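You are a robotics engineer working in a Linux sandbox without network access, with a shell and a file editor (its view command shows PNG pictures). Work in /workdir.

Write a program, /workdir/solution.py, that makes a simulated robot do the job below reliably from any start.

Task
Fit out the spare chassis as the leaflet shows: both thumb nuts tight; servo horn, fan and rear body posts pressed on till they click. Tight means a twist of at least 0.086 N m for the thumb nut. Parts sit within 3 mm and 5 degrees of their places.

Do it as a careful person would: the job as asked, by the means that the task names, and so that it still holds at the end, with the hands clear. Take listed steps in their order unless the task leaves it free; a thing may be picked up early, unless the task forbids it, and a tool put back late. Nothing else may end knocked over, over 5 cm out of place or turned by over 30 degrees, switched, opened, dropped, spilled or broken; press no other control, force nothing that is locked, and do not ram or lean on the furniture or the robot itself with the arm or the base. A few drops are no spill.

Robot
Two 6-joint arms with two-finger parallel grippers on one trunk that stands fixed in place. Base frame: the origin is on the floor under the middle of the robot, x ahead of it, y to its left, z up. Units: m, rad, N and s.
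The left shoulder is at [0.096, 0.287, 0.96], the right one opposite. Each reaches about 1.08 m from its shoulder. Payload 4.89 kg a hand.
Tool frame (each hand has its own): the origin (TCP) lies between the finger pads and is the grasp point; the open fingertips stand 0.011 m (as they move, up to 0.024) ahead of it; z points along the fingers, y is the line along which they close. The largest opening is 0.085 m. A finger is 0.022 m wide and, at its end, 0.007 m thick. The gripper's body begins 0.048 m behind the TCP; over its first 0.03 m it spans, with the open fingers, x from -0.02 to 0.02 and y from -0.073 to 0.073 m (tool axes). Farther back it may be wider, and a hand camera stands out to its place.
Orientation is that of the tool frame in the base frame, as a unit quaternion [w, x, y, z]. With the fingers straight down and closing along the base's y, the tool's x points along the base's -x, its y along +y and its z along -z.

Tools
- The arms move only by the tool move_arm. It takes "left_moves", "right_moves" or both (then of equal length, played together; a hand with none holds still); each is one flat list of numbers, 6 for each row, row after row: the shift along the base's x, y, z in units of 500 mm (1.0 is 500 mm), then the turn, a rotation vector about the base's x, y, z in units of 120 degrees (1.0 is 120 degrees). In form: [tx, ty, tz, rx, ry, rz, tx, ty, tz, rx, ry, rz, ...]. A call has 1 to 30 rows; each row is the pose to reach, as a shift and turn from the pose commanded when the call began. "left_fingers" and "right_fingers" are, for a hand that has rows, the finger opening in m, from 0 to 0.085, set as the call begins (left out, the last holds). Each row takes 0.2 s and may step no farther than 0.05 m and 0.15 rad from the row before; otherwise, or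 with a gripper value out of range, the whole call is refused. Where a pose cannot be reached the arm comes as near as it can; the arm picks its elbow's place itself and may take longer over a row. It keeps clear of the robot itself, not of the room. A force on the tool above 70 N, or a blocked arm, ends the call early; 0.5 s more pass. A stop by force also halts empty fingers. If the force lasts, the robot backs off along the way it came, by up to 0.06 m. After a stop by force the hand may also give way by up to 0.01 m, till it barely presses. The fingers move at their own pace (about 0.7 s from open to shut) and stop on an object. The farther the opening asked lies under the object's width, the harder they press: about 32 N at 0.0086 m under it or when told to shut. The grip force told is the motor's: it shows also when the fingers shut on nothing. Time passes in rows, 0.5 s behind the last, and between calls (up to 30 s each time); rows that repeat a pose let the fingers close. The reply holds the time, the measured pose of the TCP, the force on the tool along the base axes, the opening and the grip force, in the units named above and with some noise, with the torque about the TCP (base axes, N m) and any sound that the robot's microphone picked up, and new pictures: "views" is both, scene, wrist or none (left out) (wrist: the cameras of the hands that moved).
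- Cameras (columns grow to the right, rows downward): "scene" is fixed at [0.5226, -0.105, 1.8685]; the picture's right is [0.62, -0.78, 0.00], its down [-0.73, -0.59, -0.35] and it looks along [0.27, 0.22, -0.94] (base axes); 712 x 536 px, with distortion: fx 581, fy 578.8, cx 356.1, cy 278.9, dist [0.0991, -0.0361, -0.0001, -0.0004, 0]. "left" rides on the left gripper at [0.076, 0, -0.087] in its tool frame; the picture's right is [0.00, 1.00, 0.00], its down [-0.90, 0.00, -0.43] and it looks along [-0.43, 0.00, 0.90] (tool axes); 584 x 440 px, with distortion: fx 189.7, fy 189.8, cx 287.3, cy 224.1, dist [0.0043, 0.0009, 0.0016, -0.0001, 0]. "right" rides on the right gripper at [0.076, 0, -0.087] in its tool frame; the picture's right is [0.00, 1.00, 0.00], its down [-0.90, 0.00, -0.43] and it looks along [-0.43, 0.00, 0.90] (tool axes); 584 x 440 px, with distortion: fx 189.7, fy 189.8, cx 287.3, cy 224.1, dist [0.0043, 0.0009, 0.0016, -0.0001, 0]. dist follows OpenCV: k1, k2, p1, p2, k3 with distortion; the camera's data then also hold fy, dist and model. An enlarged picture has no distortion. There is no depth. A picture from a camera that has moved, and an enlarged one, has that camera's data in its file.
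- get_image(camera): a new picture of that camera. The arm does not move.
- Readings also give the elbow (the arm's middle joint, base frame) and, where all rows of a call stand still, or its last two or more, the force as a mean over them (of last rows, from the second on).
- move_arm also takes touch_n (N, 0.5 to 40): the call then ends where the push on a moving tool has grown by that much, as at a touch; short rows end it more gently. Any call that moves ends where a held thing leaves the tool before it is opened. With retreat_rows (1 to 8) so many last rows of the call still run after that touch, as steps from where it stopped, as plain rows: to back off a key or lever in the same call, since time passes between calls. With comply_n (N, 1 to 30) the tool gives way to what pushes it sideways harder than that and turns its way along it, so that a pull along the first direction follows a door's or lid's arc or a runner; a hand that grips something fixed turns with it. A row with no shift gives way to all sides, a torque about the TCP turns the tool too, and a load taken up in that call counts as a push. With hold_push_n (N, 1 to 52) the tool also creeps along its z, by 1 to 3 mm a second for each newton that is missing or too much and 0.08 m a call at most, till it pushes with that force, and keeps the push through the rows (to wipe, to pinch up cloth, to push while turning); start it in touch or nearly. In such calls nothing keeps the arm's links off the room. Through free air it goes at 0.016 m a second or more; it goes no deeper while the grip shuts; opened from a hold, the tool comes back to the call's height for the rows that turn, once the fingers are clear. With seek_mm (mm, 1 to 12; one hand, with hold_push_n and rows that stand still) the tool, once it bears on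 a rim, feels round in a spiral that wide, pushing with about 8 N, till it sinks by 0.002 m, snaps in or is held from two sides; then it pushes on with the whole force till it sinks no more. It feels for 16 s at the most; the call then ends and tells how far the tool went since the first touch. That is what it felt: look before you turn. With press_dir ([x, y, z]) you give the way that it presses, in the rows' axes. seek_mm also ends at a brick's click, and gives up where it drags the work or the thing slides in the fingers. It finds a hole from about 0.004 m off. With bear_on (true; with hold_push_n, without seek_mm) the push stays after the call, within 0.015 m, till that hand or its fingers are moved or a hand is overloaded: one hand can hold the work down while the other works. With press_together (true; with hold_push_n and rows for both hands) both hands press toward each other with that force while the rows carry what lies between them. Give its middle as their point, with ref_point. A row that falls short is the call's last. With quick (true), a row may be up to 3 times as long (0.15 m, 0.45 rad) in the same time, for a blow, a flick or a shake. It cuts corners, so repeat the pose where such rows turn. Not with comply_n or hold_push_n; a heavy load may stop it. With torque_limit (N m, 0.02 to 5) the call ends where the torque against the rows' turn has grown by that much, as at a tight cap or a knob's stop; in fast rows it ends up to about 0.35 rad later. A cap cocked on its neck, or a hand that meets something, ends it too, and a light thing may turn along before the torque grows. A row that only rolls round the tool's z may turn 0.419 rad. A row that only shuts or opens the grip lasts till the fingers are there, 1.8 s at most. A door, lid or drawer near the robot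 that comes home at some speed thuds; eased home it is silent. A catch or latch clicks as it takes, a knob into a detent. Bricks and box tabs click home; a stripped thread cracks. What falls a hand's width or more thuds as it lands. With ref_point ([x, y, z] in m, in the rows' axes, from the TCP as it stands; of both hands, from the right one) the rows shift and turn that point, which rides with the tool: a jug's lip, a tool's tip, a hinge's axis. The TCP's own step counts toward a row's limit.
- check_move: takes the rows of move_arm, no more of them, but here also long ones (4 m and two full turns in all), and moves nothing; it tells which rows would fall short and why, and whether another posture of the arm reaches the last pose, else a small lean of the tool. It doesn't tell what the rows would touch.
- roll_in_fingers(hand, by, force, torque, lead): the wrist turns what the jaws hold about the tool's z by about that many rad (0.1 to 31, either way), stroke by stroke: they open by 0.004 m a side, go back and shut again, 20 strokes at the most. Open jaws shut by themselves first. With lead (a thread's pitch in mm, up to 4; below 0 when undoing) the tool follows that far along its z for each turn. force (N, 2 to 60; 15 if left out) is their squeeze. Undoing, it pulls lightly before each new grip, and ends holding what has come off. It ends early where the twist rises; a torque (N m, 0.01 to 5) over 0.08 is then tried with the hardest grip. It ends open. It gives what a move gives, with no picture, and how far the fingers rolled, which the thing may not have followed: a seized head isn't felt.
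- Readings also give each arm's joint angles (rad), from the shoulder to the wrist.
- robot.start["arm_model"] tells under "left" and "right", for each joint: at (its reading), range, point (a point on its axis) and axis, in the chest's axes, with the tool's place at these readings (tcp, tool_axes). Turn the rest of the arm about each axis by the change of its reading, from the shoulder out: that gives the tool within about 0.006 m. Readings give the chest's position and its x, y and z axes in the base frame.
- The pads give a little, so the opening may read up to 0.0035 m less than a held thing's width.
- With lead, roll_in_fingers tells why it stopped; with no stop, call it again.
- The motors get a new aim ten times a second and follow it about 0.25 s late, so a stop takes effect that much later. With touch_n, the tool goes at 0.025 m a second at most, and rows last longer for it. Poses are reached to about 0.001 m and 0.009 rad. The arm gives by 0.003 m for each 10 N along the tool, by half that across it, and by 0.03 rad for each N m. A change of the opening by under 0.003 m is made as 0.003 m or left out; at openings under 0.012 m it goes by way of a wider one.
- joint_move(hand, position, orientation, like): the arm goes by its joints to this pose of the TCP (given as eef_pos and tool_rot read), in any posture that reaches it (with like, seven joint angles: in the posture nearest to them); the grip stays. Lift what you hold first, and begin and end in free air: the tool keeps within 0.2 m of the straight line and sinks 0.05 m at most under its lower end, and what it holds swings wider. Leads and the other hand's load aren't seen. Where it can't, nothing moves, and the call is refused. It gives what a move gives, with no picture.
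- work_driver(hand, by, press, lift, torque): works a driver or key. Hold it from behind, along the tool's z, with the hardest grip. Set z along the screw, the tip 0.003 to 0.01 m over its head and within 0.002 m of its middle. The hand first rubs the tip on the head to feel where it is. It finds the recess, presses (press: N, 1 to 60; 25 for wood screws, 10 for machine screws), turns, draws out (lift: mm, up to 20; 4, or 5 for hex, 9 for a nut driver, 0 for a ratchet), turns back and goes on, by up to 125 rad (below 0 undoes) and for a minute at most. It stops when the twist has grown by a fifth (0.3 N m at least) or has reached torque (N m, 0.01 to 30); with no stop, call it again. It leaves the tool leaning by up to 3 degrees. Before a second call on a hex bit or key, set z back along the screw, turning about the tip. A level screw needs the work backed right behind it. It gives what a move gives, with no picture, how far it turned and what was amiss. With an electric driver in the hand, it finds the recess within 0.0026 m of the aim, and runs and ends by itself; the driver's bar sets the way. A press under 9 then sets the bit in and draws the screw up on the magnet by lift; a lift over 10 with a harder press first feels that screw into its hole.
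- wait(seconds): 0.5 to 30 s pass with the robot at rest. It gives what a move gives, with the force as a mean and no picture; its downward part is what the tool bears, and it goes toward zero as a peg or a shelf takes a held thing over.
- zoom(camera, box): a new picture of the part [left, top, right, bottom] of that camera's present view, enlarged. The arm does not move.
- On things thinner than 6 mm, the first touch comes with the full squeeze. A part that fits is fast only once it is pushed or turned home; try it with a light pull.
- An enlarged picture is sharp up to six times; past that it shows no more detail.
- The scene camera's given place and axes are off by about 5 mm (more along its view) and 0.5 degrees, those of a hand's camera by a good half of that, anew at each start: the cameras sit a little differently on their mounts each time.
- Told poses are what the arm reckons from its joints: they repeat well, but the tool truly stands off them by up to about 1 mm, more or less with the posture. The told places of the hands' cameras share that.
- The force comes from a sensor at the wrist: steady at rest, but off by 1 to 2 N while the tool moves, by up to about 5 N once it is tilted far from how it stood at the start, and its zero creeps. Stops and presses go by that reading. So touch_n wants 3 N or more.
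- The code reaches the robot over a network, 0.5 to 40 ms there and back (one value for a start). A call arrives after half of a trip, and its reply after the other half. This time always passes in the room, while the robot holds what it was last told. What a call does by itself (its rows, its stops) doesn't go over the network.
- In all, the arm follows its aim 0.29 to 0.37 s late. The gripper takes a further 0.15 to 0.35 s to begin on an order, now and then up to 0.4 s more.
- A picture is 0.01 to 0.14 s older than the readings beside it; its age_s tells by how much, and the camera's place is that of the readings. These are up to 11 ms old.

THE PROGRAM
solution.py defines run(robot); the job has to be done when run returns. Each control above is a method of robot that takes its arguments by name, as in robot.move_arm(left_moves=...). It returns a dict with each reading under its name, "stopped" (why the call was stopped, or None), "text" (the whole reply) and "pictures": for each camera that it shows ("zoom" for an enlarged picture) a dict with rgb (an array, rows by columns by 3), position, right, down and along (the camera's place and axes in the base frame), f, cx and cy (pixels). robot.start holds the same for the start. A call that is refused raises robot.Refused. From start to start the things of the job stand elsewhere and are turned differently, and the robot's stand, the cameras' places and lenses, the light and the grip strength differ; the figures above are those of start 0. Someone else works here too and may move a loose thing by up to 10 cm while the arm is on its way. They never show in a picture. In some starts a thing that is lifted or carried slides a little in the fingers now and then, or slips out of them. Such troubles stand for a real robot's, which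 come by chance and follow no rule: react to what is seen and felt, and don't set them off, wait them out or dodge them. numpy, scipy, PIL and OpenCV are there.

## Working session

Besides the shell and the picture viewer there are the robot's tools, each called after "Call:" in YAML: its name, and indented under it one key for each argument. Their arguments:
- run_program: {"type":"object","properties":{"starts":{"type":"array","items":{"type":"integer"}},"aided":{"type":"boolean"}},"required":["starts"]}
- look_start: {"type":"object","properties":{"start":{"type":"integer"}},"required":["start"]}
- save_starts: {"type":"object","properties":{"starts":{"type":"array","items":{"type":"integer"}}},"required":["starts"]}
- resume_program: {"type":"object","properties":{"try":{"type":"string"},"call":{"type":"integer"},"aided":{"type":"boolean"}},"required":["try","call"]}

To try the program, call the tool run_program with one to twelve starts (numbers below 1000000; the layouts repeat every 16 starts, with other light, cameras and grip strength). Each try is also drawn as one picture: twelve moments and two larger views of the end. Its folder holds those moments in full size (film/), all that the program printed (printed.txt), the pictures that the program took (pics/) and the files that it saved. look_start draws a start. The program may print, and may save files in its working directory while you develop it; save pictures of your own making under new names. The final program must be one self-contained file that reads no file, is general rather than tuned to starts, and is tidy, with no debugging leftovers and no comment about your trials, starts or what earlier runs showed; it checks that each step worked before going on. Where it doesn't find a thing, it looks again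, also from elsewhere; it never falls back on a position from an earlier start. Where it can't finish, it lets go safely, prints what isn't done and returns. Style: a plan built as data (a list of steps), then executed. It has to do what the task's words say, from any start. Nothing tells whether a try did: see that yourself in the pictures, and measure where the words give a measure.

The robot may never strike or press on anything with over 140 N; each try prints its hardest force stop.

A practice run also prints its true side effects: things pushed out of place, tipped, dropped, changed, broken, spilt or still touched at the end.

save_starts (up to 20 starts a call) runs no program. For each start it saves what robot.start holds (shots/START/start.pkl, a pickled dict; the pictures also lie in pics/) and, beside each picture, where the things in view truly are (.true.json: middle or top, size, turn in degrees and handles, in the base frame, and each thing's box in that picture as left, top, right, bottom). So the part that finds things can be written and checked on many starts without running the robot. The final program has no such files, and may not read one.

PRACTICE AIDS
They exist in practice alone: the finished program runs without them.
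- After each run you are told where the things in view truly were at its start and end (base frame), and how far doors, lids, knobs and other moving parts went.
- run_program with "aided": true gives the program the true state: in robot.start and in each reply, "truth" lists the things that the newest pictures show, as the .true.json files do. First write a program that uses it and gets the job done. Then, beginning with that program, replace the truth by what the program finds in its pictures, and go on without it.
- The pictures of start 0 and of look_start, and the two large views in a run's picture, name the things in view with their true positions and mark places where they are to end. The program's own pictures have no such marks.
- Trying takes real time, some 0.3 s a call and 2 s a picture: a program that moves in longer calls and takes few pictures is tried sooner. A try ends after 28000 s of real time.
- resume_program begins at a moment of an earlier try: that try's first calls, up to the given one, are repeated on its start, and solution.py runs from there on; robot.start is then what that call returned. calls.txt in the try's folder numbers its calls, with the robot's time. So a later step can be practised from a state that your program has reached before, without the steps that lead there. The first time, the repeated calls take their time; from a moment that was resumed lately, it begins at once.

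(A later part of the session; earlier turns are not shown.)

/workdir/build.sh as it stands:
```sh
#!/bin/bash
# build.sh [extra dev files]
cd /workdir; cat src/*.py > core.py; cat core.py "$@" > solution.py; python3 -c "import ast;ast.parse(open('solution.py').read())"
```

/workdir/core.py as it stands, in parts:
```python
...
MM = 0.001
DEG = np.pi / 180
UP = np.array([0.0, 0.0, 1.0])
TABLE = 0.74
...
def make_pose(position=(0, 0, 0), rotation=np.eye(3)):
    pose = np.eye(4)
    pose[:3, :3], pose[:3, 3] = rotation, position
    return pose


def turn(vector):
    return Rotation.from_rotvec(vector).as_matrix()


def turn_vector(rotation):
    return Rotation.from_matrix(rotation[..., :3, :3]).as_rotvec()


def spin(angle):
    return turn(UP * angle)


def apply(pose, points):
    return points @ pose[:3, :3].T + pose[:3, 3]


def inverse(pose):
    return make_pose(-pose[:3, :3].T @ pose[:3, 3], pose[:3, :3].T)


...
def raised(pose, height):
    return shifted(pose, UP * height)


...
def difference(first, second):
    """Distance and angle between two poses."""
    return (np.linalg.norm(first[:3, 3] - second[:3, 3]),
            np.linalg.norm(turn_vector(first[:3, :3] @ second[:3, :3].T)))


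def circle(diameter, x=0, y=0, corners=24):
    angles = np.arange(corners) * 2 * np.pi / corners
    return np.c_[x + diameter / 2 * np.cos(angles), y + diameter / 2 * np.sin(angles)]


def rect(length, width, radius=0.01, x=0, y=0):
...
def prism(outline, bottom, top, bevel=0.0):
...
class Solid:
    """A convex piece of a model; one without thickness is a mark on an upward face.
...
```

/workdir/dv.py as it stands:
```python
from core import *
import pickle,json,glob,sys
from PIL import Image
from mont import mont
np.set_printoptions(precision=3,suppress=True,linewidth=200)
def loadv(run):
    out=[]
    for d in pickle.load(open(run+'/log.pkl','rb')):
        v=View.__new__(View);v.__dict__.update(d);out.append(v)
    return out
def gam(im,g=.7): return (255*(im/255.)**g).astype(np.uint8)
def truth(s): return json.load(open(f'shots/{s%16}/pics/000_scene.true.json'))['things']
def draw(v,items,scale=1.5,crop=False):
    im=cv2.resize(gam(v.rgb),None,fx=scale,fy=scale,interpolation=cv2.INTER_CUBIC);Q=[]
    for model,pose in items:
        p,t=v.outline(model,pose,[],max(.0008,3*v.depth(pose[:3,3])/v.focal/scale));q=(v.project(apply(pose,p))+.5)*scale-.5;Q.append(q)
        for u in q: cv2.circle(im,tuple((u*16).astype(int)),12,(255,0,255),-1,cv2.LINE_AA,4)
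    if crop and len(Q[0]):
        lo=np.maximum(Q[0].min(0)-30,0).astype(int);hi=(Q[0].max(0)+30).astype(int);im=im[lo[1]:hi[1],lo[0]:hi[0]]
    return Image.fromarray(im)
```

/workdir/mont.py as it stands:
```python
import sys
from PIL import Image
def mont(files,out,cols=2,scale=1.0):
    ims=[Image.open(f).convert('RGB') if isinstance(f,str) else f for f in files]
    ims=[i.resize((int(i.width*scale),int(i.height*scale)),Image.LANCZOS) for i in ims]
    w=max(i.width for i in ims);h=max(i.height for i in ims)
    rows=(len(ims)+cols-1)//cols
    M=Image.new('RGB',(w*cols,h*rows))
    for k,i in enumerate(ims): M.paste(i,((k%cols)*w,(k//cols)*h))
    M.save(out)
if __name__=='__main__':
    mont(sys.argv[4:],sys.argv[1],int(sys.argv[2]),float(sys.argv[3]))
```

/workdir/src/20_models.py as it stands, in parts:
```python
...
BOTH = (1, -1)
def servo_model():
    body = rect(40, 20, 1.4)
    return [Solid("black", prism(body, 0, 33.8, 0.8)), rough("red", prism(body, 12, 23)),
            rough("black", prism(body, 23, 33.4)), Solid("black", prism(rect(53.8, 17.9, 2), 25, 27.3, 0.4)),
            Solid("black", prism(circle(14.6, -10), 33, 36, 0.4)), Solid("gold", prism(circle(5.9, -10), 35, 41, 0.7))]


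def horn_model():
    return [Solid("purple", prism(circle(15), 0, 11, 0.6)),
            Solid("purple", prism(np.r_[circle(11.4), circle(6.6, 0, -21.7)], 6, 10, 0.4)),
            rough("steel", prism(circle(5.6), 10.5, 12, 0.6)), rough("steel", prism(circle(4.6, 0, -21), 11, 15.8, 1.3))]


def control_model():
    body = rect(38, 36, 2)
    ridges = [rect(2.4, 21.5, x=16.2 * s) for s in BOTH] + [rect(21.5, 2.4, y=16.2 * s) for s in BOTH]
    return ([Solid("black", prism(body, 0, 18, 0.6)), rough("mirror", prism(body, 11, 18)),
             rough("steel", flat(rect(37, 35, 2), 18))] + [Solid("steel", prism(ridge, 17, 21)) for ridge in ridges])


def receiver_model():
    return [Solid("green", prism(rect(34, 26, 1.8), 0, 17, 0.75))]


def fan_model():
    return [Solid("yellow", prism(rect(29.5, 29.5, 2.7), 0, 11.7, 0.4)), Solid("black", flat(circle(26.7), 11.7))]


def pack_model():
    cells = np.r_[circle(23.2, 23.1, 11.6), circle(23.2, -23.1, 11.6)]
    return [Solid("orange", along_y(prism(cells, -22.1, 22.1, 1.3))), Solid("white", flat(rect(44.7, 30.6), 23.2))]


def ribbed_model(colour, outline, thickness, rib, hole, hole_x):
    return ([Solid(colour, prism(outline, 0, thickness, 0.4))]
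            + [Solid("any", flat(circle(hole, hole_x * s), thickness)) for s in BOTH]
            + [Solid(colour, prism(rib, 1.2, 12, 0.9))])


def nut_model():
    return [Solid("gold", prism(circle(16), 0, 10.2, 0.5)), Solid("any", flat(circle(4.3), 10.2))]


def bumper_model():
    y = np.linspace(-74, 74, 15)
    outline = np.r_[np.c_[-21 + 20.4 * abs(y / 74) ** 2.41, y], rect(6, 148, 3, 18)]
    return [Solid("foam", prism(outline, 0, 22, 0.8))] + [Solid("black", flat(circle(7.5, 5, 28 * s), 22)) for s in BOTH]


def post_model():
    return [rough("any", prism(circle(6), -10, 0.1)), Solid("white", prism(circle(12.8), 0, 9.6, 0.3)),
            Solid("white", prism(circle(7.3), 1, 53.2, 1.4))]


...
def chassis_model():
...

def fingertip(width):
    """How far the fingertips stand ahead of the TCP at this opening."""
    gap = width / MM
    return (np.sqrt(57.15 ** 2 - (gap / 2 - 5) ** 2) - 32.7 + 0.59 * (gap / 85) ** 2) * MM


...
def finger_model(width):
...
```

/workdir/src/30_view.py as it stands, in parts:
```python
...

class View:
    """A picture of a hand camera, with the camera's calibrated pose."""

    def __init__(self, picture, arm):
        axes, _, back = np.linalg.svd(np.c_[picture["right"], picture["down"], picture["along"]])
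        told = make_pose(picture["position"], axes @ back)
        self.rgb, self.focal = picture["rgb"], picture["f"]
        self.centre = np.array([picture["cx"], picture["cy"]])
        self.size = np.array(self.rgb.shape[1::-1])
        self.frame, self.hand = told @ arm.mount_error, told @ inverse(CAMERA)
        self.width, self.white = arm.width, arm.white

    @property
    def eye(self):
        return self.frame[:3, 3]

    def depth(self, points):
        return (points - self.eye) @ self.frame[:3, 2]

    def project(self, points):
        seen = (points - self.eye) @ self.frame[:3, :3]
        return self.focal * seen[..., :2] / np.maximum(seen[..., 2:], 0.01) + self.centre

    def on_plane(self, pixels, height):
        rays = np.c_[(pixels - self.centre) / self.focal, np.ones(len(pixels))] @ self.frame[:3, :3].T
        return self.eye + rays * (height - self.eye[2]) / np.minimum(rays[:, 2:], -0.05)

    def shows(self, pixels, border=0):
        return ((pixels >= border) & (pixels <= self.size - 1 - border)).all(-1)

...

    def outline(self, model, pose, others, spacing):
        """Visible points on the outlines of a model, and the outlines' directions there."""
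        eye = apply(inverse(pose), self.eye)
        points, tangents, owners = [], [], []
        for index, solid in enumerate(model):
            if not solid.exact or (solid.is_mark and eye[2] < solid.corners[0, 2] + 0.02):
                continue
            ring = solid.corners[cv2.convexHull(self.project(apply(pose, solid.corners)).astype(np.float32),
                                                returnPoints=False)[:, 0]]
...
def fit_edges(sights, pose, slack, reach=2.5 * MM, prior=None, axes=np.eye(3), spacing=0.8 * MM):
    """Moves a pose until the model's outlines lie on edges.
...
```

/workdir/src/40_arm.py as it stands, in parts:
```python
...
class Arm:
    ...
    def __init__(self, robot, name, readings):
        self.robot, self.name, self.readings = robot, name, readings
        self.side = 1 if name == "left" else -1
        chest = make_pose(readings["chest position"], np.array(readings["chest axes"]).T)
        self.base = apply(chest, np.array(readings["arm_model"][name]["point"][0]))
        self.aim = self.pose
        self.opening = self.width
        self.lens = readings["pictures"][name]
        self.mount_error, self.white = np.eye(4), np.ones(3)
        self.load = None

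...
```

View /workdir/v/a.png

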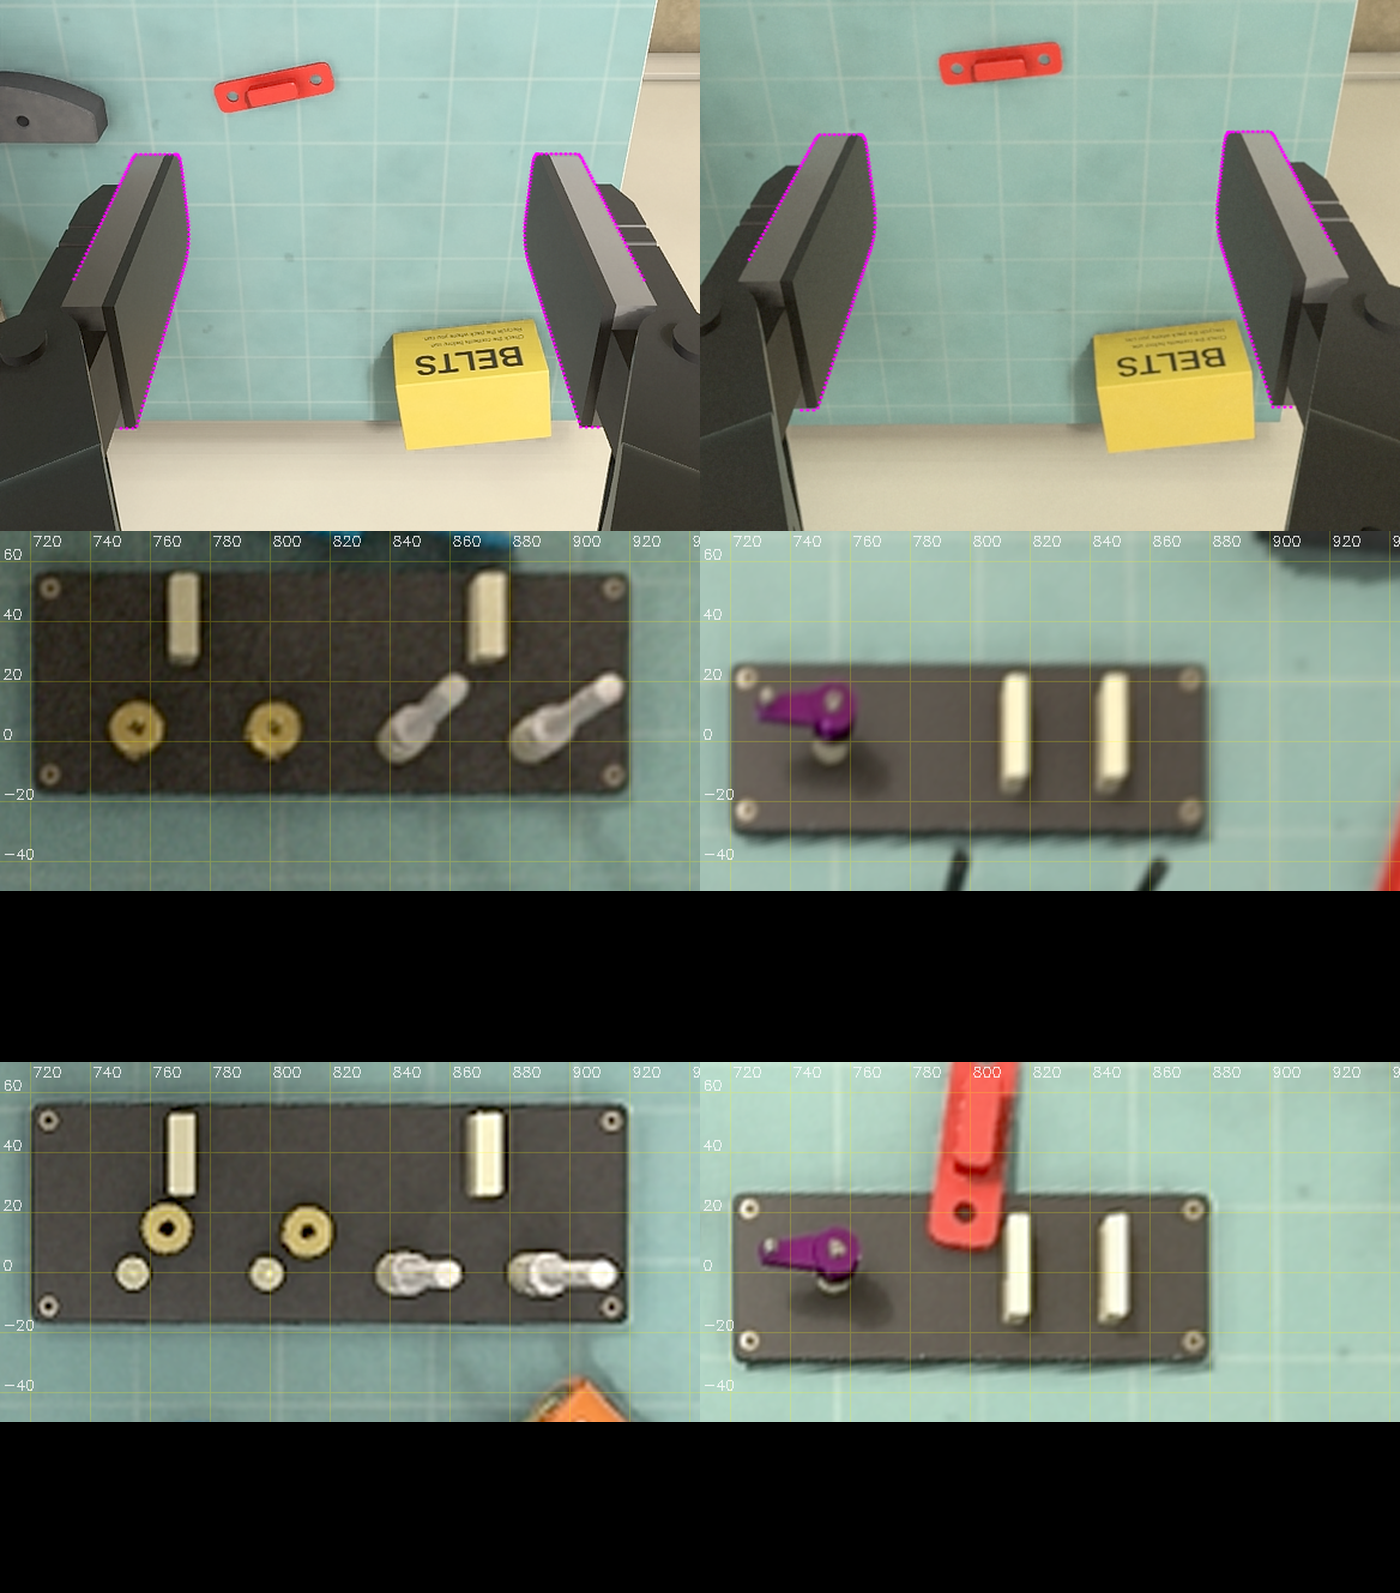

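```bash
cd /workdir && python3 - <<'E'
s=open('src/20_models.py').read()
s=s.replace('''def fingertip(width):''','''def stand_model(plate, rests, pegs):
    return ([Solid("black", prism(plate, 0, 6, 0.4))] + [Solid("cream", prism(rest, 5, 16, 0.4)) for rest in rests]
            + [Solid("cream", prism(circle(diameter, x, y), 5, top, 0.3)) for diameter, x, y, top in pegs])


def fingertip(width):''')
open('src/20_models.py','w').write(s)
E
./build.sh; cat > t3.py <<'E'
from dv import *
CH=chassis_model()
S1=stand_model(rect(199,74,3),[rect(8,28,.5,50*s,19.5) for s in BOTH],[(10.2,-66,-19.5,15),(10.2,-22,-19.5,15),(13.3,22,-19.5,17),(13.3,66,-19.5,17)])
S2=stand_model(rect(159,54,3),[rect(6,34,.5,x) for x in(14,46)],[(11.2,-46.5,0,16)])
I=[]
for s in(15,8,25,4,1,0):
    V=[v for v in loadv(f'runs/011_start{s}') if v.name=='survey'];T=truth(s)
    t=T[0];R=spin(t['yaw']*DEG);p=make_pose(np.r_[t['centre'][:2],.74]+R@[.016,0,0],R);ys=[t for t in T if 'post' in t['name']][0]['centre'][1]
    f=lambda q,p,sh:'%s %s %.2f'%(((q[:3,3]-p[:3,3])*1000).round(1),(turn_vector(q@inverse(p))/DEG).round(1),sh)
    q,sh=fit_edges([(V[1],CH,[])],p,(3,3,3,1,1,2),.004,spacing=.002);print(s,'ch',f(q,p,sh),end=' | ')
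    q,sh=fit_edges([(V[1],CH,[])],p,(3,3,.01,.01,.01,2),.004,spacing=.002);print(f(q,p,sh));
    if s in(15,4):I.append(draw(V[1],[(CH,q)],2.5,True))
    for m,p,vs in((S1,make_pose((.82,ys+.0195,.74)),V[:2]),(S2,make_pose((.8,ys+.53,.74)),V[1:])):
        print('    st',*[f(*(lambda r:(r[0],p,r[1]))(fit_edges([(v,m,[])],p,(3,3,.01,.01,.01,2),.004)))+' |' for v in vs])
mont(I,'v/a.png',2)
E
python3 t3.py
```

```text
15 ch [ 0.7 -1.1 -0.9] [-0.3  0.  -0.2] 0.87 | [ 0.7 -1.1 -0. ] [-0.   0.  -0.2] 0.87
    st [ 0.1 -0.2 -0. ] [0.  0.  0.1] 0.93 | [ 0.2 -0.9  0. ] [ 0.  -0.  -0.4] 0.91 |
    st [2.1 0.2 0. ] [-0.  -0.  -0.3] 0.92 | [ 0.6 -0.3  0. ] [-0.  -0.  -0.3] 0.98 |
8 ch [ 0.8 -0.7 -1.8] [-0.3 -0.  -0.1] 0.84 | [ 0.8 -0.4 -0. ] [ 0.  -0.  -0.1] 0.81
    st [-0.9  1.5 -0. ] [-0.  0. -0.] 0.83 | [ 1.2  0.6 -0. ] [ 0.   0.  -0.1] 0.89 |
    st [ 1.3 -0.3  0. ] [ 0.  -0.  -0.2] 0.78 | [1.  0.6 0. ] [-0.   0.  -0.1] 0.97 |
25 ch [ 0.4 -0.9 -2. ] [-0.3  0.4  0.3] 0.76 | [ 0.4 -1.1 -0. ] [-0.   0.   0.4] 0.74
    st [ 0.6  0.6 -0. ] [-0.   0.  -0.1] 0.89 | [-0.8  0.1 -0. ] [ 0.  0. -0.] 0.78 |
    st [-0.4 -1.5  0. ] [0. 0. 0.] 0.89 | [-0.5 -0.5  0. ] [-0.  0.  0.] 0.97 |
4 ch [ 0.1 -0.8 -0.9] [-0.5  0.2 -0.1] 0.87 | [ 0.1 -0.7 -0. ] [-0.   0.  -0.1] 0.88
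    st [-0.2  0.  -0. ] [ 0.   0.  -0.1] 0.96 | [ 0.5 -1.3  0. ] [ 0.  -0.  -0.1] 0.94 |
    st [ 0.7 -0.5  0. ] [-0.  -0.  -0.6] 0.84 | [ 0.  -1.1  0. ] [-0. -0.  0.] 0.95 |
1 ch [-0.6  0.3 -0.5] [ 0.2  0.3 -0.3] 0.89 | [-0.5  0.3 -0. ] [ 0.   0.  -0.3] 0.89
    st [-0.  -0.2 -0. ] [-0.  0.  0.] 0.95 | [-0.6  0.6 -0. ] [ 0.   0.  -0.1] 0.91 |
    st [-0.8  0.1  0. ] [ 0.  -0.   0.2] 0.98 | [-0.3 -0.2  0. ] [-0.   0.   0.9] 0.85 |
0 ch [ 0.3 -0.9 -1.2] [-0.2  0.   0.2] 0.87 | [ 0.4 -1.1 -0. ] [-0.  -0.   0.2] 0.85
    st [1.6 0.3 0. ] [-0.  -0.   0.1] 0.89 | [ 0.6 -0.5  0. ] [ 0.  -0.  -0.2] 0.82 |
    st [ 0.3 -1.   0. ] [ 0. -0.  0.] 0.96 | [ 1.1 -0.5  0. ] [-0.   0.  -0.1] 0.93 |
```

View /workdir/v/a.png

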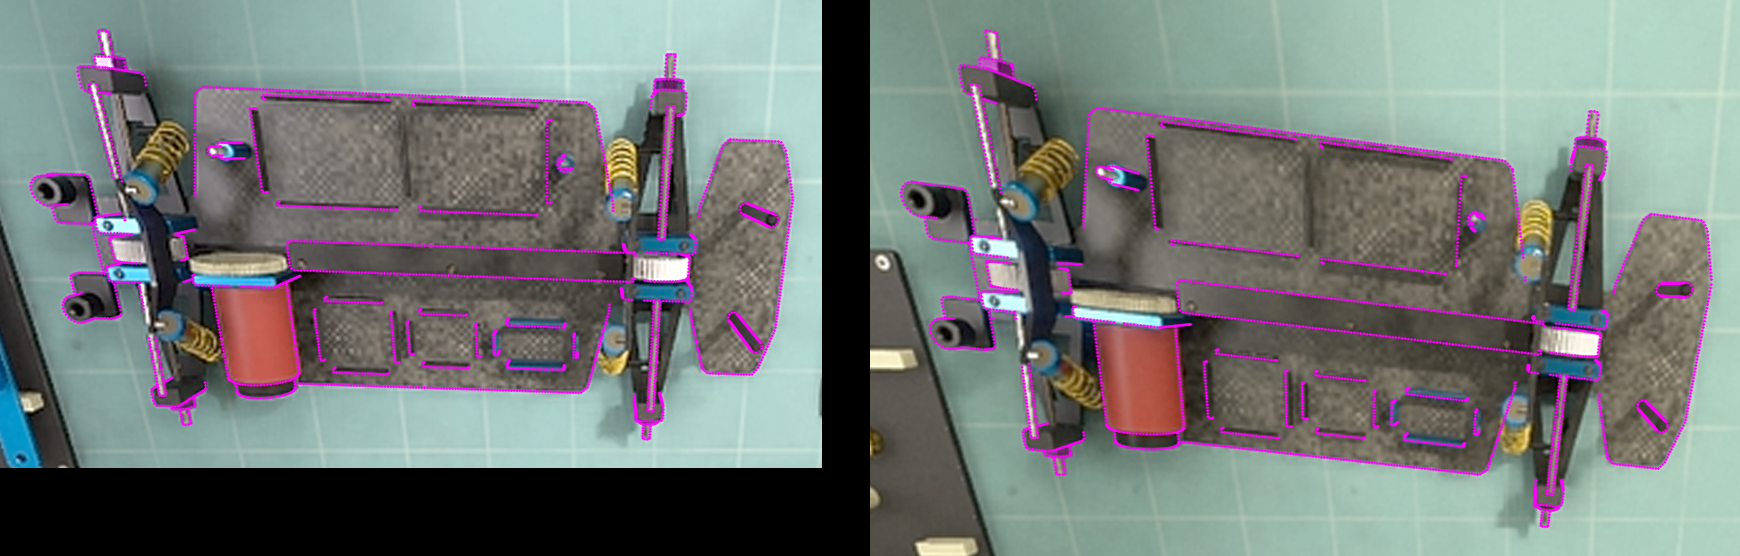

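```bash
cd /workdir && cat >> src/20_models.py <<'E'

def turns_about_z(count):
    return [spin(2 * np.pi * step / count) for step in range(count)]


@dataclass(eq=False)
class Kind:
    """What a thing looks like and how it may be held.

    key is its most telling colour. Each grip is the direction that the fingers close along
    and the block (middle, size, in mm) that they then bear on.
    """
    name: str
    model: list
    key: str
    symmetries: list
    grips: list = field(default_factory=list)

    @cached_property
    def corners(self):
        corners = np.concatenate([solid.corners for solid in self.model])
        return corners[ConvexHull(corners).vertices]

    @cached_property
    def size(self):
        return np.ptp(self.corners, axis=0)

    @cached_property
    def middle(self):
        return self.corners.min(0) + self.size / 2

    @property
    def radius(self):
        return np.linalg.norm(self.size) / 2


X, Y, Z = range(3)
ONE_WAY, TWO_WAY, FOUR_WAY, ROUND = map(turns_about_z, (1, 2, 4, 24))


def block_grips(middle, size, axes=(X, Y, Z)):
    return [(axis, middle, size) for axis in axes]


CHASSIS = Kind("chassis", chassis_model(), "carbon", ONE_WAY)
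WIDE_STAND = Kind("wide stand", stand_model(
    rect(199, 74, 3), [rect(8, 28, 0.5, 50 * s, 19.5) for s in BOTH],
    [(10.2, -66, -19.5, 15), (10.2, -22, -19.5, 15), (13.3, 22, -19.5, 17), (13.3, 66, -19.5, 17)]), "black", ONE_WAY)
NARROW_STAND = Kind("narrow stand", stand_model(
    rect(159, 54, 3), [rect(6, 34, 0.5, x) for x in (14, 46)], [(11.2, -46.5, 0, 16)]), "black", ONE_WAY)
SERVO = Kind("steering servo", servo_model(), "black", ONE_WAY,
             block_grips((0, 0, 17), (38, 20, 33), [Y]) + block_grips((0, 0, 26), (53.8, 16, 3), [X]))
HORN = Kind("servo horn", horn_model(), "purple", ONE_WAY, block_grips((0, 0, 5.5), (15, 3, 10), [X]))
CONTROL = Kind("speed control", control_model(), "steel", TWO_WAY, block_grips((0, 0, 9), (38, 36, 18)))
RECEIVER = Kind("receiver", receiver_model(), "green", TWO_WAY, block_grips((0, 0, 8.5), (34, 26, 17)))
FAN = Kind("fan", fan_model(), "yellow", FOUR_WAY, block_grips((0, 0, 5.85), (29.5, 29.5, 11.7), [Y, Z]))
PACK = Kind("battery pack", pack_model(), "orange", TWO_WAY,
            block_grips((0, 0, 11.6), (60, 44.2, 23.2), [Y]) + block_grips((0, 0, 11.6), (69.4, 42, 5), [X]))
STRAP = Kind("battery strap", ribbed_model("blue", rect(180, 18, 5.5), 2.4, rect(70, 9.7, 2), 4.8, 81), "blue", TWO_WAY,
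             block_grips((0, 0, 7.2), (70, 9.7, 9.6), [X, Y]) + block_grips((0, 0, 6), (60, 9.7, 12), [Z]))
NUT = Kind("thumb nut", nut_model(), "gold", ROUND, block_grips((0, 0, 5.1), (3, 16, 10), [Y]))
BUMPER = Kind("foam bumper", bumper_model(), "foam", ONE_WAY, block_grips((0, 0, 11), (42, 30, 22), [X, Z]))
PLATE = Kind("bumper plate", ribbed_model("red", rect(78, 22, 5.3), 2.5, rect(31.6, 12, 2), 7.5, 28), "red", TWO_WAY,
             block_grips((0, 0, 7.25), (31.6, 12, 9.5), [X, Y]) + block_grips((0, 0, 6), (30, 12, 12), [Z]))
POST = Kind("body post", post_model(), "white", ROUND, block_grips((0, 0, 31), (3, 7.3, 42), [Y]))

E
python3 - <<'E'
s=open('/workdir/src/30_view.py').read()
s=s.replace('''    def outline(self, model''','''    def paint(self, labels, model, pose, corner=(0, 0), colour=None):
        """Draws a model's colour classes into a label picture whose top left is at this pixel."""
        from_above = apply(inverse(pose), self.eye)[2] > 0
        for solid in model if from_above else [solid for solid in model[::-1] if not solid.is_mark]:
            ring = cv2.convexHull(((self.project(apply(pose, solid.corners)) - corner) * 16).astype(np.int32))
            cv2.fillConvexPoly(labels, ring, LABELS[colour or solid.colour], shift=4)

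    def outline(self, model''')
s=s.replace('''class View:''','''LABELS = {n:i for i,n in enumerate("mat black carbon foam steel white cream gold yellow orange red purple blue green any mirror".split())}

class View:''')
open('/workdir/src/30_view.py','w').write(s)
E
./build.sh; cat >> dv.py <<'E'
KINDS={'spare chassis':CHASSIS,'saddle pack':PACK,'battery strap':STRAP,'steering servo':SERVO,'radio receiver':RECEIVER,'speed control':CONTROL,'foam bumper':BUMPER,'bumper plate':PLATE,'thumb nut':NUT,'body post':POST,'servo horn':HORN,'cooling fan':FAN}
def true_poses(s,T=None):
    out=[];T=T or truth(s);ys=[t for t in truth(s) if 'post' in t['name']][0]['centre'][1]
    out+=[(WIDE_STAND,make_pose((.82,ys+.0195,.74)),0),(NARROW_STAND,make_pose((.8,ys+.53,.74)),0)]
    for t in T:
        k=KINDS[t['name']];R=spin(t['yaw']*DEG);c=np.array(t['centre'])-R@k.middle
        if abs(c[2]-.74)<.0012 or k is CHASSIS: c[2]=.74
        out.append((k,make_pose(c,R),t['tilt']))
    return out
E
cat > t4.py <<'E'
from dv import *
S={n:[] for n in LABELS};N=list(LABELS)
for s in(15,8,25,4,1,0):
    V=[v for v in loadv(f'runs/011_start{s}') if v.name!='pads'];T=true_poses(s)
    for v in V:
        lab=np.zeros(v.rgb.shape[:2],np.uint8);un=lab.copy()
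        for k,p,t in T:
            if not v.shows(v.project(apply(p,k.corners))).any() or v.depth(p[:3,3])<.1: continue
            if t>1:
                cv2.circle(un,tuple(v.project(apply(p,k.middle)).astype(int)),int(k.radius*1.2*v.focal/v.depth(p[:3,3])),1,-1);continue
            q,sh=fit_edges([(v,k.model,[])],p,(1,1,.01,.01,.01,1),.002,spacing=.002)
            v.paint(lab,k.model,q)
        v.paint(lab,finger_model(v.width),v.hand,colour='any')
        u,w=np.meshgrid(*map(np.arange,v.size));P=v.on_plane(np.c_[u.ravel(),w.ravel()],.74).reshape(*u.shape,3)
        ok=(P[...,0]>.6)&(P[...,0]<1.03)&(P[...,1]>-.5)&(P[...,1]<.72)&(un==0)&(cv2.erode(lab,np.ones((3,3)))==cv2.dilate(lab,np.ones((3,3))))
        im=cv2.GaussianBlur(v.rgb.astype(np.float32),(0,0),.8);m=ok&(lab==0)
        if m.mean()<.05: continue
        mat=np.median(im[m],0)
        if v.name=='survey' or s==8: print(s,v.arm,v.name[:6],mat.round(0),end=' ')
        L=np.log(im/mat*[125,170,160]+12)
        F=np.stack([L.mean(2),L[...,0]-L[...,1],L[...,2]-L[...,1]],-1)
        for n,i in LABELS.items():
            x=F[ok&(lab==i)]
            if len(x): S[n].append(x[np.random.randint(0,len(x),min(len(x),300))])
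    print()
S={n:np.concatenate(x) for n,x in S.items() if x};pickle.dump(S,open('col.pkl','wb'))
im=np.zeros((2,700,900,3),np.uint8)+60
for n,x in S.items():
    print('%-7s'%n,len(x),*[np.percentile(x[:,j],[3,16,50,84,97]).round(2) for j in range(3)])
E
python3 t4.py
```

```text
15 right survey [123. 159. 146.] 15 left survey [153. 196. 187.] 15 left survey [146. 188. 179.] 
8 right survey [ 95. 122. 109.] 8 right batter [ 96. 124. 111.] 8 right batter [ 94. 122. 109.] 8 right batter [ 87. 113. 100.] 8 right thumb  [ 99. 127. 113.] 8 right thumb  [ 77. 101.  91.] 8 right thumb  [ 86. 112. 100.] 8 left survey [114. 151. 136.] 8 left survey [127. 165. 149.] 
25 right survey [ 96. 126. 112.] 25 left survey [124. 158. 143.] 25 left survey [130. 163. 147.] 
4 right survey [126. 167. 156.] 4 left survey [145. 186. 165.] 4 left survey [159. 202. 180.] 
1 right survey [ 86. 109.  94.] 1 left survey [111. 144. 126.] 1 left survey [126. 161. 142.] 
0 right survey [72. 98. 94.] 0 left survey [112. 152. 147.] 0 left survey [124. 165. 158.] 
mat     16500 [4.62 4.89 5.09 5.17 5.27] [-0.31 -0.3  -0.28 -0.26 -0.21] [-0.1  -0.07 -0.06 -0.05 -0.03]
black   16200 [3.13 3.68 3.99 4.2  4.46] [-0.15  0.    0.05  0.08  0.12] [-0.25 -0.16 -0.1  -0.06  0.01]
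carbon  6303 [3.26 4.05 4.38 4.61 4.81] [-0.06 -0.01  0.03  0.07  0.1 ] [-0.22 -0.16 -0.11 -0.05 -0.01]
foam    3600 [3.71 4.04 4.49 4.57 4.64] [-0.15 -0.07 -0.02  0.    0.01] [-0.07 -0.06 -0.05 -0.03 -0.01]
steel   6126 [4.33 4.61 4.85 5.06 5.33] [-0.13 -0.03  0.03  0.07  0.28] [-0.23 -0.2  -0.15 -0.08  0.38]
white   10283 [3.92 4.85 5.2  5.5  5.67] [-0.11 -0.    0.03  0.06  0.09] [-0.14 -0.1  -0.07 -0.04  0.09]
cream   14383 [3.85 4.57 5.12 5.42 5.6 ] [-0.06  0.01  0.05  0.08  0.11] [-0.35 -0.3  -0.25 -0.2  -0.1 ]
gold    7355 [3.52 4.13 5.02 5.37 5.92] [-0.04  0.05  0.16  0.19  0.24] [-0.89 -0.77 -0.67 -0.48 -0.03]
yellow  1201 [4.24 4.34 4.6  5.01 5.2 ] [-0.02  0.04  0.09  0.13  0.15] [-1.59 -1.32 -1.02 -0.75 -0.59]
orange  4108 [4.19 4.42 4.68 4.9  5.08] [-0.15  0.2   0.6   0.69  0.73] [-0.84 -0.74 -0.56 -0.35 -0.17]
red     5492 [3.77 4.15 4.43 4.68 4.93] [0.55 0.75 0.89 1.21 1.51] [-0.25 -0.21 -0.16 -0.1  -0.05]
purple  3145 [3.21 3.72 4.03 4.44 5.2 ] [0.05 0.45 0.96 1.18 1.28] [-0.12  0.46  0.94  1.15  1.3 ]
blue    9447 [3.13 3.56 4.09 4.4  5.35] [-2.43 -2.15 -1.29 -0.42 -0.05] [-0.02  0.18  0.31  0.39  0.79]
green   4658 [3.78 4.05 4.6  4.93 5.16] [-0.78 -0.7  -0.6  -0.4  -0.29] [-0.57 -0.53 -0.46 -0.34 -0.27]
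any     14371 [3.02 3.32 4.   4.76 5.12] [-0.28 -0.08  0.06  0.24  0.34] [-1.1  -0.83 -0.25 -0.06  0.13]
mirror  142 [4.41 4.52 4.6  4.74 4.89] [-0.24 -0.23 -0.19 -0.15 -0.08] [-0.13 -0.12 -0.1  -0.09 -0.07]
```

```bash
cd /workdir && python3 - <<'E'
s=open('/workdir/src/30_view.py').read()
a=s.index('LABELS = {');b=s.index('class View:')
s=s[:a]+'''MAT_RGB = np.array([125.0, 170.0, 160.0])
# Ranges of log brightness, log red over green and log blue over green, with the mat at MAT_RGB.
COLOURS = {
    "mat": (4.1, 5.6, -0.36, -0.19, -0.13, 0.00), "black": (2.4, 4.35, -0.16, 0.14, -0.25, 0.05),
    "carbon": (3.2, 4.9, -0.08, 0.12, -0.24, 0.02), "foam": (3.5, 4.7, -0.15, 0.03, -0.10, 0.02),
    "steel": (4.3, 5.8, -0.09, 0.10, -0.25, -0.02), "white": (4.6, 6.5, -0.08, 0.10, -0.16, 0.06),
    "cream": (4.2, 6.2, -0.04, 0.12, -0.38, -0.15), "gold": (3.5, 6.2, -0.08, 0.28, -1.00, -0.42),
    "yellow": (4.1, 5.6, -0.02, 0.20, -1.90, -0.65), "orange": (4.0, 5.4, 0.35, 0.85, -0.95, -0.35),
    "red": (3.6, 5.3, 0.55, 1.80, -0.28, 0.05), "purple": (3.0, 5.8, 0.25, 1.50, 0.25, 1.50),
    "blue": (2.8, 5.8, -2.80, -0.35, 0.08, 0.90), "green": (3.5, 5.4, -0.95, -0.33, -0.65, -0.25)}
LABELS = {name: label for label, name in enumerate([*COLOURS, "any", "fingers"])}
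LABELS["mirror"] = LABELS["any"]
POLISHED = ("gold", "purple", "blue", "steel")


'''+s[b:]
s=s.replace('''    def paint(self''','''    @cached_property
    def colours(self):
        """How well each pixel fits each colour class."""
        smooth = cv2.GaussianBlur(self.rgb.astype(np.float32), (0, 0), 0.8)
        level = np.log(smooth * (MAT_RGB / self.mat_rgb).astype(np.float32) + 12)
        features = (level.mean(2), level[..., 0] - level[..., 1], level[..., 2] - level[..., 1])
        glare = 0.6 * (smooth[..., :2].min(2) > 240)
        fits = []
        for name, ranges in COLOURS.items():
            miss = sum(((feature - np.clip(feature, low, high)) / softness) ** 2
                       for feature, low, high, softness in zip(features, ranges[::2], ranges[1::2], (0.25, 0.06, 0.07)))
            fits.append(np.maximum(np.exp(-miss), glare) if name in POLISHED else np.exp(-miss))
        return np.array(fits + [np.full(glare.shape, 0.5)] * 2, np.float32)

    def paint(self''')
s=s.replace('''        self.width, self.white = arm.width, arm.white
''','''        self.width = arm.width
        self.mat_rgb = arm.mat_rgb = mat_colour(self.rgb, arm.mat_rgb)
''')
s=s.replace('''class View:''','''def mat_colour(rgb, before):
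    """The colour of the cutting mat in this picture, which serves as the white balance."""
    pixels = rgb[::4, ::4].reshape(-1, 3) + 1.0
    red, blue = pixels[:, 0] / pixels[:, 1], pixels[:, 2] / pixels[:, 1]
    teal = (red > 0.62) & (red < 0.86) & (blue > 0.76) & (blue < 1.1) & (pixels[:, 1] > 0.5 * before[1])
    return np.median(pixels[teal], axis=0) if teal.mean() > 0.12 else before


class View:''')
open('/workdir/src/30_view.py','w').write(s)
s=open('/workdir/src/40_arm.py').read()
s=s.replace("        self.mount_error, self.white = np.eye(4), np.ones(3)\n","        self.mount_error = np.eye(4)\n        self.mat_rgb = mat_colour(self.lens[\"rgb\"], MAT_RGB / 2)\n")
open('/workdir/src/40_arm.py','w').write(s)
E
cat > src/35_find.py <<'E'

# ---------------------------------------------------------------------------- finding things by colour

RING = LABELS["any"]


class Evidence:
    """What a view shows that the things already known do not explain."""

    def __init__(self, view, known):
        self.view = view
        labels = np.zeros(view.rgb.shape[:2], np.uint8)
        for model, pose in known:
            view.paint(labels, model, pose)
        view.paint(labels, finger_model(view.width), view.hand, colour="fingers")
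        explained = np.take_along_axis(view.colours, labels[None], 0)
        seen = labels[None] != LABELS["fingers"]
        layers = np.r_[view.colours[:RING] - explained, explained - 1, np.ones_like(explained)] * seen
        self.layers = np.pad(layers, ((0, 0), (1, 1), (1, 1)))

    def template(self, kind, pose):
        """Sample pixels of a model and of a ring round it: class, place from its middle, area of each."""
        middle = apply(pose, kind.middle)
        scale = self.view.focal / max(self.view.depth(middle), 0.05)
        ring = int(np.clip(3 * MM * scale, 2, 12))
        pixels = np.clip(self.view.project(apply(pose, kind.corners)), -self.view.size, 2 * self.view.size)
        corner = pixels.min(0) - ring - 1
        labels = np.zeros((np.ptp(pixels, axis=0)[::-1] + 2 * ring + 3).astype(int), np.uint8)
        self.view.paint(labels, kind.model, pose, corner)
        grown = cv2.dilate(labels, np.ones((2 * ring + 1,) * 2, np.uint8)) > 0
        stride = int(np.sqrt(grown.sum() / 500)) + 1
        rows, columns = np.nonzero((grown & (labels != RING))[::stride, ::stride])
        classes = labels[rows * stride, columns * stride]
        places = np.c_[columns, rows] * stride + corner - self.view.project(middle)
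        return np.where(classes == 0, RING, classes), places, (stride / scale) ** 2

    def sample(self, classes, places, middles):
        pixels = np.clip((self.view.project(middles) + 1.5).astype(np.float32)[:, None] + places.astype(np.float32),
                         0, (self.view.size + 1).astype(np.float32)).astype(np.int32)
        return self.layers[classes, pixels[..., 1], pixels[..., 0]]


def placed(kind, rotation, middle):
    return make_pose(middle - rotation @ kind.middle, rotation)


def best_match(kind, evidence, rotation, middles):
    """The score and pose of the best of these places for the model's middle."""
    total = np.zeros(len(middles))
    pose = placed(kind, rotation, middles.mean(0))
    for item in evidence:
        classes, places, area = item.template(kind, pose)
        total += item.sample(classes, places, middles).sum(1) * area
    return total.max(), placed(kind, rotation, middles[total.argmax()])


def match_quality(kind, evidence, pose):
    """Near 1 where a model explains its pixels and stands free, near 0 or below where it does not."""
    gain, seen = np.zeros(2), np.zeros(2)
    for item in evidence:
        classes, places, _ = item.template(kind, pose)
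        middle, ring = apply(pose, kind.middle)[None], classes == RING
        gain += np.bincount(ring, item.sample(classes, places, middle)[0], 2) / max(len(ring), 1)
        seen += np.bincount(ring, item.sample(RING + 1, places, middle)[0], 2) / max(len(ring), 1)
    return gain / np.maximum(seen, 1e-6) @ [1, 0.7] * min(1.0, seen.sum() / 0.7)


def grid(spans, counts):
    return np.stack(np.meshgrid(*[np.linspace(-span, span, count) for span, count in zip(spans, counts)]), -1).reshape(-1, 3)


def attitudes(kind, tumbled):
    """Rotations worth trying: upright, or else lying any other way."""
    count = 36 if kind.radius > 0.03 else 24
    if not tumbled:
        return turns_about_z(count)[:max(1, count // len(kind.symmetries))]
    sides = turns_about_z(4)[:max(1, 4 // len(kind.symmetries))]
    tilts = (25, 50, 75, 90, 110, 140, 180) if kind.symmetries is ROUND else (25, 55, 90, 115, 150, 180)
    return [yaw @ turn([tilt * DEG, 0, 0]) @ side for tilt in tilts for side in sides for yaw in turns_about_z(count)]


def scan(kind, evidence, around, radius, rotations, lifts):
    """The best few poses near a place, the model's lowest point so far above the table."""
    step = max(radius / 8, min(kind.size.min() / 6, 4 * MM))
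    offsets = grid((radius, radius, 0), (2 * int(radius / step) + 1,) * 2 + (1,))
    offsets = (offsets[:, None] + np.outer(lifts, UP)).reshape(-1, 3)
    matches = []
    for rotation in rotations:
        height = TABLE - ((kind.corners - kind.middle) @ rotation[2]).min()
        matches.append(best_match(kind, evidence, rotation, offsets + [*around[:2], height]))
    return [pose for _, pose in sorted(matches, key=lambda match: -match[0])[:4]]


def polish(kind, evidence, pose, upright):
    """Climbs to the best match near a pose."""
    for step in (4 * MM, 2 * MM, 1 * MM):
        angle = min(step / kind.radius * 1.5, 15 * DEG)
        turns = [np.eye(3)] + [turn(axis * angle * s) for axis in ([UP] if upright else np.eye(3)) for s in BOTH]
        offsets = grid((step, step, 0), (5, 5, 1)) if upright else grid((step,) * 3, (5, 5, 3))
        for _ in range(8):
            before = pose
            score, pose = max((best_match(kind, evidence, change @ pose[:3, :3], apply(pose, kind.middle) + offsets)
                               for change in turns), key=lambda match: match[0])
            pose = raised(pose, max(0.0, TABLE - 1.5 * MM - apply(pose, kind.corners)[:, 2].min()))
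            if np.less(difference(before, pose), (0.6 * step, 1e-6)).all():
                break
    return score, pose


def likely_places(kind, evidence, on_table):
    """Where the views show unexplained patches of a thing's key colour."""
    found = []
    for item in evidence:
        view = item.view
        span = max(3, int(kind.size[:2].min() * 0.8 * view.focal / (view.eye[2] - TABLE)))
        level = cv2.blur(cv2.blur(np.maximum(item.layers[LABELS[kind.key], 1:-1, 1:-1], 0), (span, span)), (span, span))
        rows, columns = np.nonzero((level == cv2.dilate(level, np.ones((span, span), np.uint8))) & (level > 0.06))
        places = view.on_plane(np.c_[columns, rows], TABLE + kind.size[2] / 2)
        found += [(value, place) for value, place in zip(level[rows, columns], places) if on_table(place)]
    chosen = []
    for _, place in sorted(found, key=lambda entry: -entry[0]):
        if all(np.linalg.norm(place - other) > max(0.4 * kind.radius, 0.012) for other in chosen):
            chosen.append(place)
    return chosen[:12]


def search(kind, evidence, on_table, tumbled=False):
    """The best match for a thing anywhere in the views: quality and pose."""
    loose = bool(kind.grips)
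    best = (-1.0, None)
    for place in likely_places(kind, evidence, on_table):
        near = [item for item in evidence if item.view.shows(item.view.project(place), -20)]
        lifts = np.array([0, 7, 15]) * MM if loose and len(near) > 1 else [0]
        radius = max(0.55 * kind.radius, 0.014)
        pose = scan(kind, near, place, radius, attitudes(kind, tumbled), lifts)[0]
        if match_quality(kind, near, pose) > best[0] - 0.25:
            pose = polish(kind, near, pose, not tumbled)[1]
            best = max(best, (match_quality(kind, near, pose), pose), key=lambda match: match[0])
    return best

E
./build.sh; sed -i 's/v.__dict__.update(d);out.append(v)/v.__dict__.update(d);v.mat_rgb=d.get("mat_rgb",mat_colour(v.rgb,MAT_RGB\/2));out.append(v)/' dv.py
cat >> dv.py <<'E'
def err(k,p,q):
    a=min(difference(p,q@make_pose(rotation=S))[1] for S in k.symmetries)
    return np.linalg.norm(apply(p,k.middle)-apply(q,k.middle))*1000,a/DEG
E
cat > t5.py <<'E'
from dv import *
import time
ORDER=[CHASSIS,WIDE_STAND,NARROW_STAND,BUMPER,PACK,PACK,STRAP,PLATE,SERVO,CONTROL,RECEIVER,FAN,HORN,POST,POST,NUT,NUT]
for s in map(int,sys.argv[1:]):
    V=[v for v in loadv(f'runs/011_start{s}') if v.name=='survey'];T=true_poses(s);known=[];t0=time.time();o=''
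    for k in ORDER:
        E=[Evidence(v,known) for v in V]
        q,p=search(k,E,lambda p:.59<p[0]<1.12 and -.55<p[1]<.76)
        if p is None: o+=f' {k.name}:none';continue
        e=min([err(k,p,t[1])+(t[2],) for t in T if t[0] is k])
        o+=' %s:%.2f(%.0f,%.0f%s)'%(k.name.split()[-1][:4],q,e[0],e[1],',T' if e[2]>1 else '')
        known.append((k.model,p))
    print(s,o,'%.0fs'%(time.time()-t0))
E
python3 t5.py 15 8 25 & python3 t5.py 4 1 0; wait
```

```text
4  chas:0.78(1,0) stan:0.82(1,2) stan:0.71(2,0) bump:0.80(1,1) pack:0.65(1,4) pack:0.62(1,1) stra:0.38(2,3) plat:0.55(5,2,T) serv:0.49(1,1) cont:0.33(528,48) rece:0.90(2,1) fan:0.25(2,5) horn:0.57(2,0) post:0.43(265,1) post:0.41(381,5) nut:0.73(3,7) nut:0.42(3,4) 50s
1  chas:0.80(1,1) stan:0.74(1,1) stan:0.81(1,2) bump:0.86(3,1) pack:0.51(2,2) pack:0.48(1,3) stra:0.68(3,1,T) plat:0.51(1,0) serv:0.67(1,2) cont:0.25(876,52) rece:0.86(2,2) fan:0.26(2,2) horn:0.47(2,4) post:0.43(361,7) post:0.39(237,4) nut:0.73(1,1) nut:0.39(1,2) 42s
0  chas:0.80(2,0) stan:0.50(1,1) stan:0.79(1,0) bump:0.76(2,2) pack:0.59(2,0) pack:0.56(2,1) stra:0.34(4,1) plat:0.55(0,2) serv:0.64(1,4) cont:0.35(878,82) rece:0.87(1,2) fan:0.31(3,5) horn:0.62(2,4) post:0.30(305,0) post:0.40(244,2) nut:0.31(2,7) nut:0.28(469,1) 49s
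15  chas:0.73(2,0) stan:0.50(1,1) stan:0.83(2,0) bump:0.76(8,1) pack:0.57(1,1) pack:0.53(2,1) stra:0.60(4,0) plat:0.57(3,1) serv:0.57(1,2) cont:0.56(3,86) rece:0.80(1,2) fan:0.32(0,1) horn:0.58(3,9) post:0.42(190,5) post:0.41(512,0) nut:0.57(4,7,T) nut:0.28(6,4,T) 51s
8  chas:0.72(1,1) stan:0.61(2,1) stan:0.81(2,1) bump:0.90(2,1) pack:0.51(1,2) pack:0.48(0,2) stra:0.62(4,0,T) plat:0.48(1,4) serv:0.55(2,2) cont:0.67(0,2) rece:0.84(2,4) fan:0.21(8,6) horn:0.57(3,0) post:0.33(399,0) post:0.40(386,5) nut:0.75(1,2) nut:0.57(3,2,T) 48s
25  chas:0.80(2,0) stan:0.67(1,0) stan:0.83(1,0) bump:0.87(2,2) pack:0.50(0,2) pack:0.44(1,1) stra:0.53(6,1,T) plat:0.50(1,2) serv:0.69(0,2) cont:0.36(839,64) rece:0.84(1,1) fan:0.18(2,1) horn:0.66(2,0) post:0.40(333,6) post:0.47(190,0) nut:0.35(2,1) nut:0.28(434,7) 44s
```

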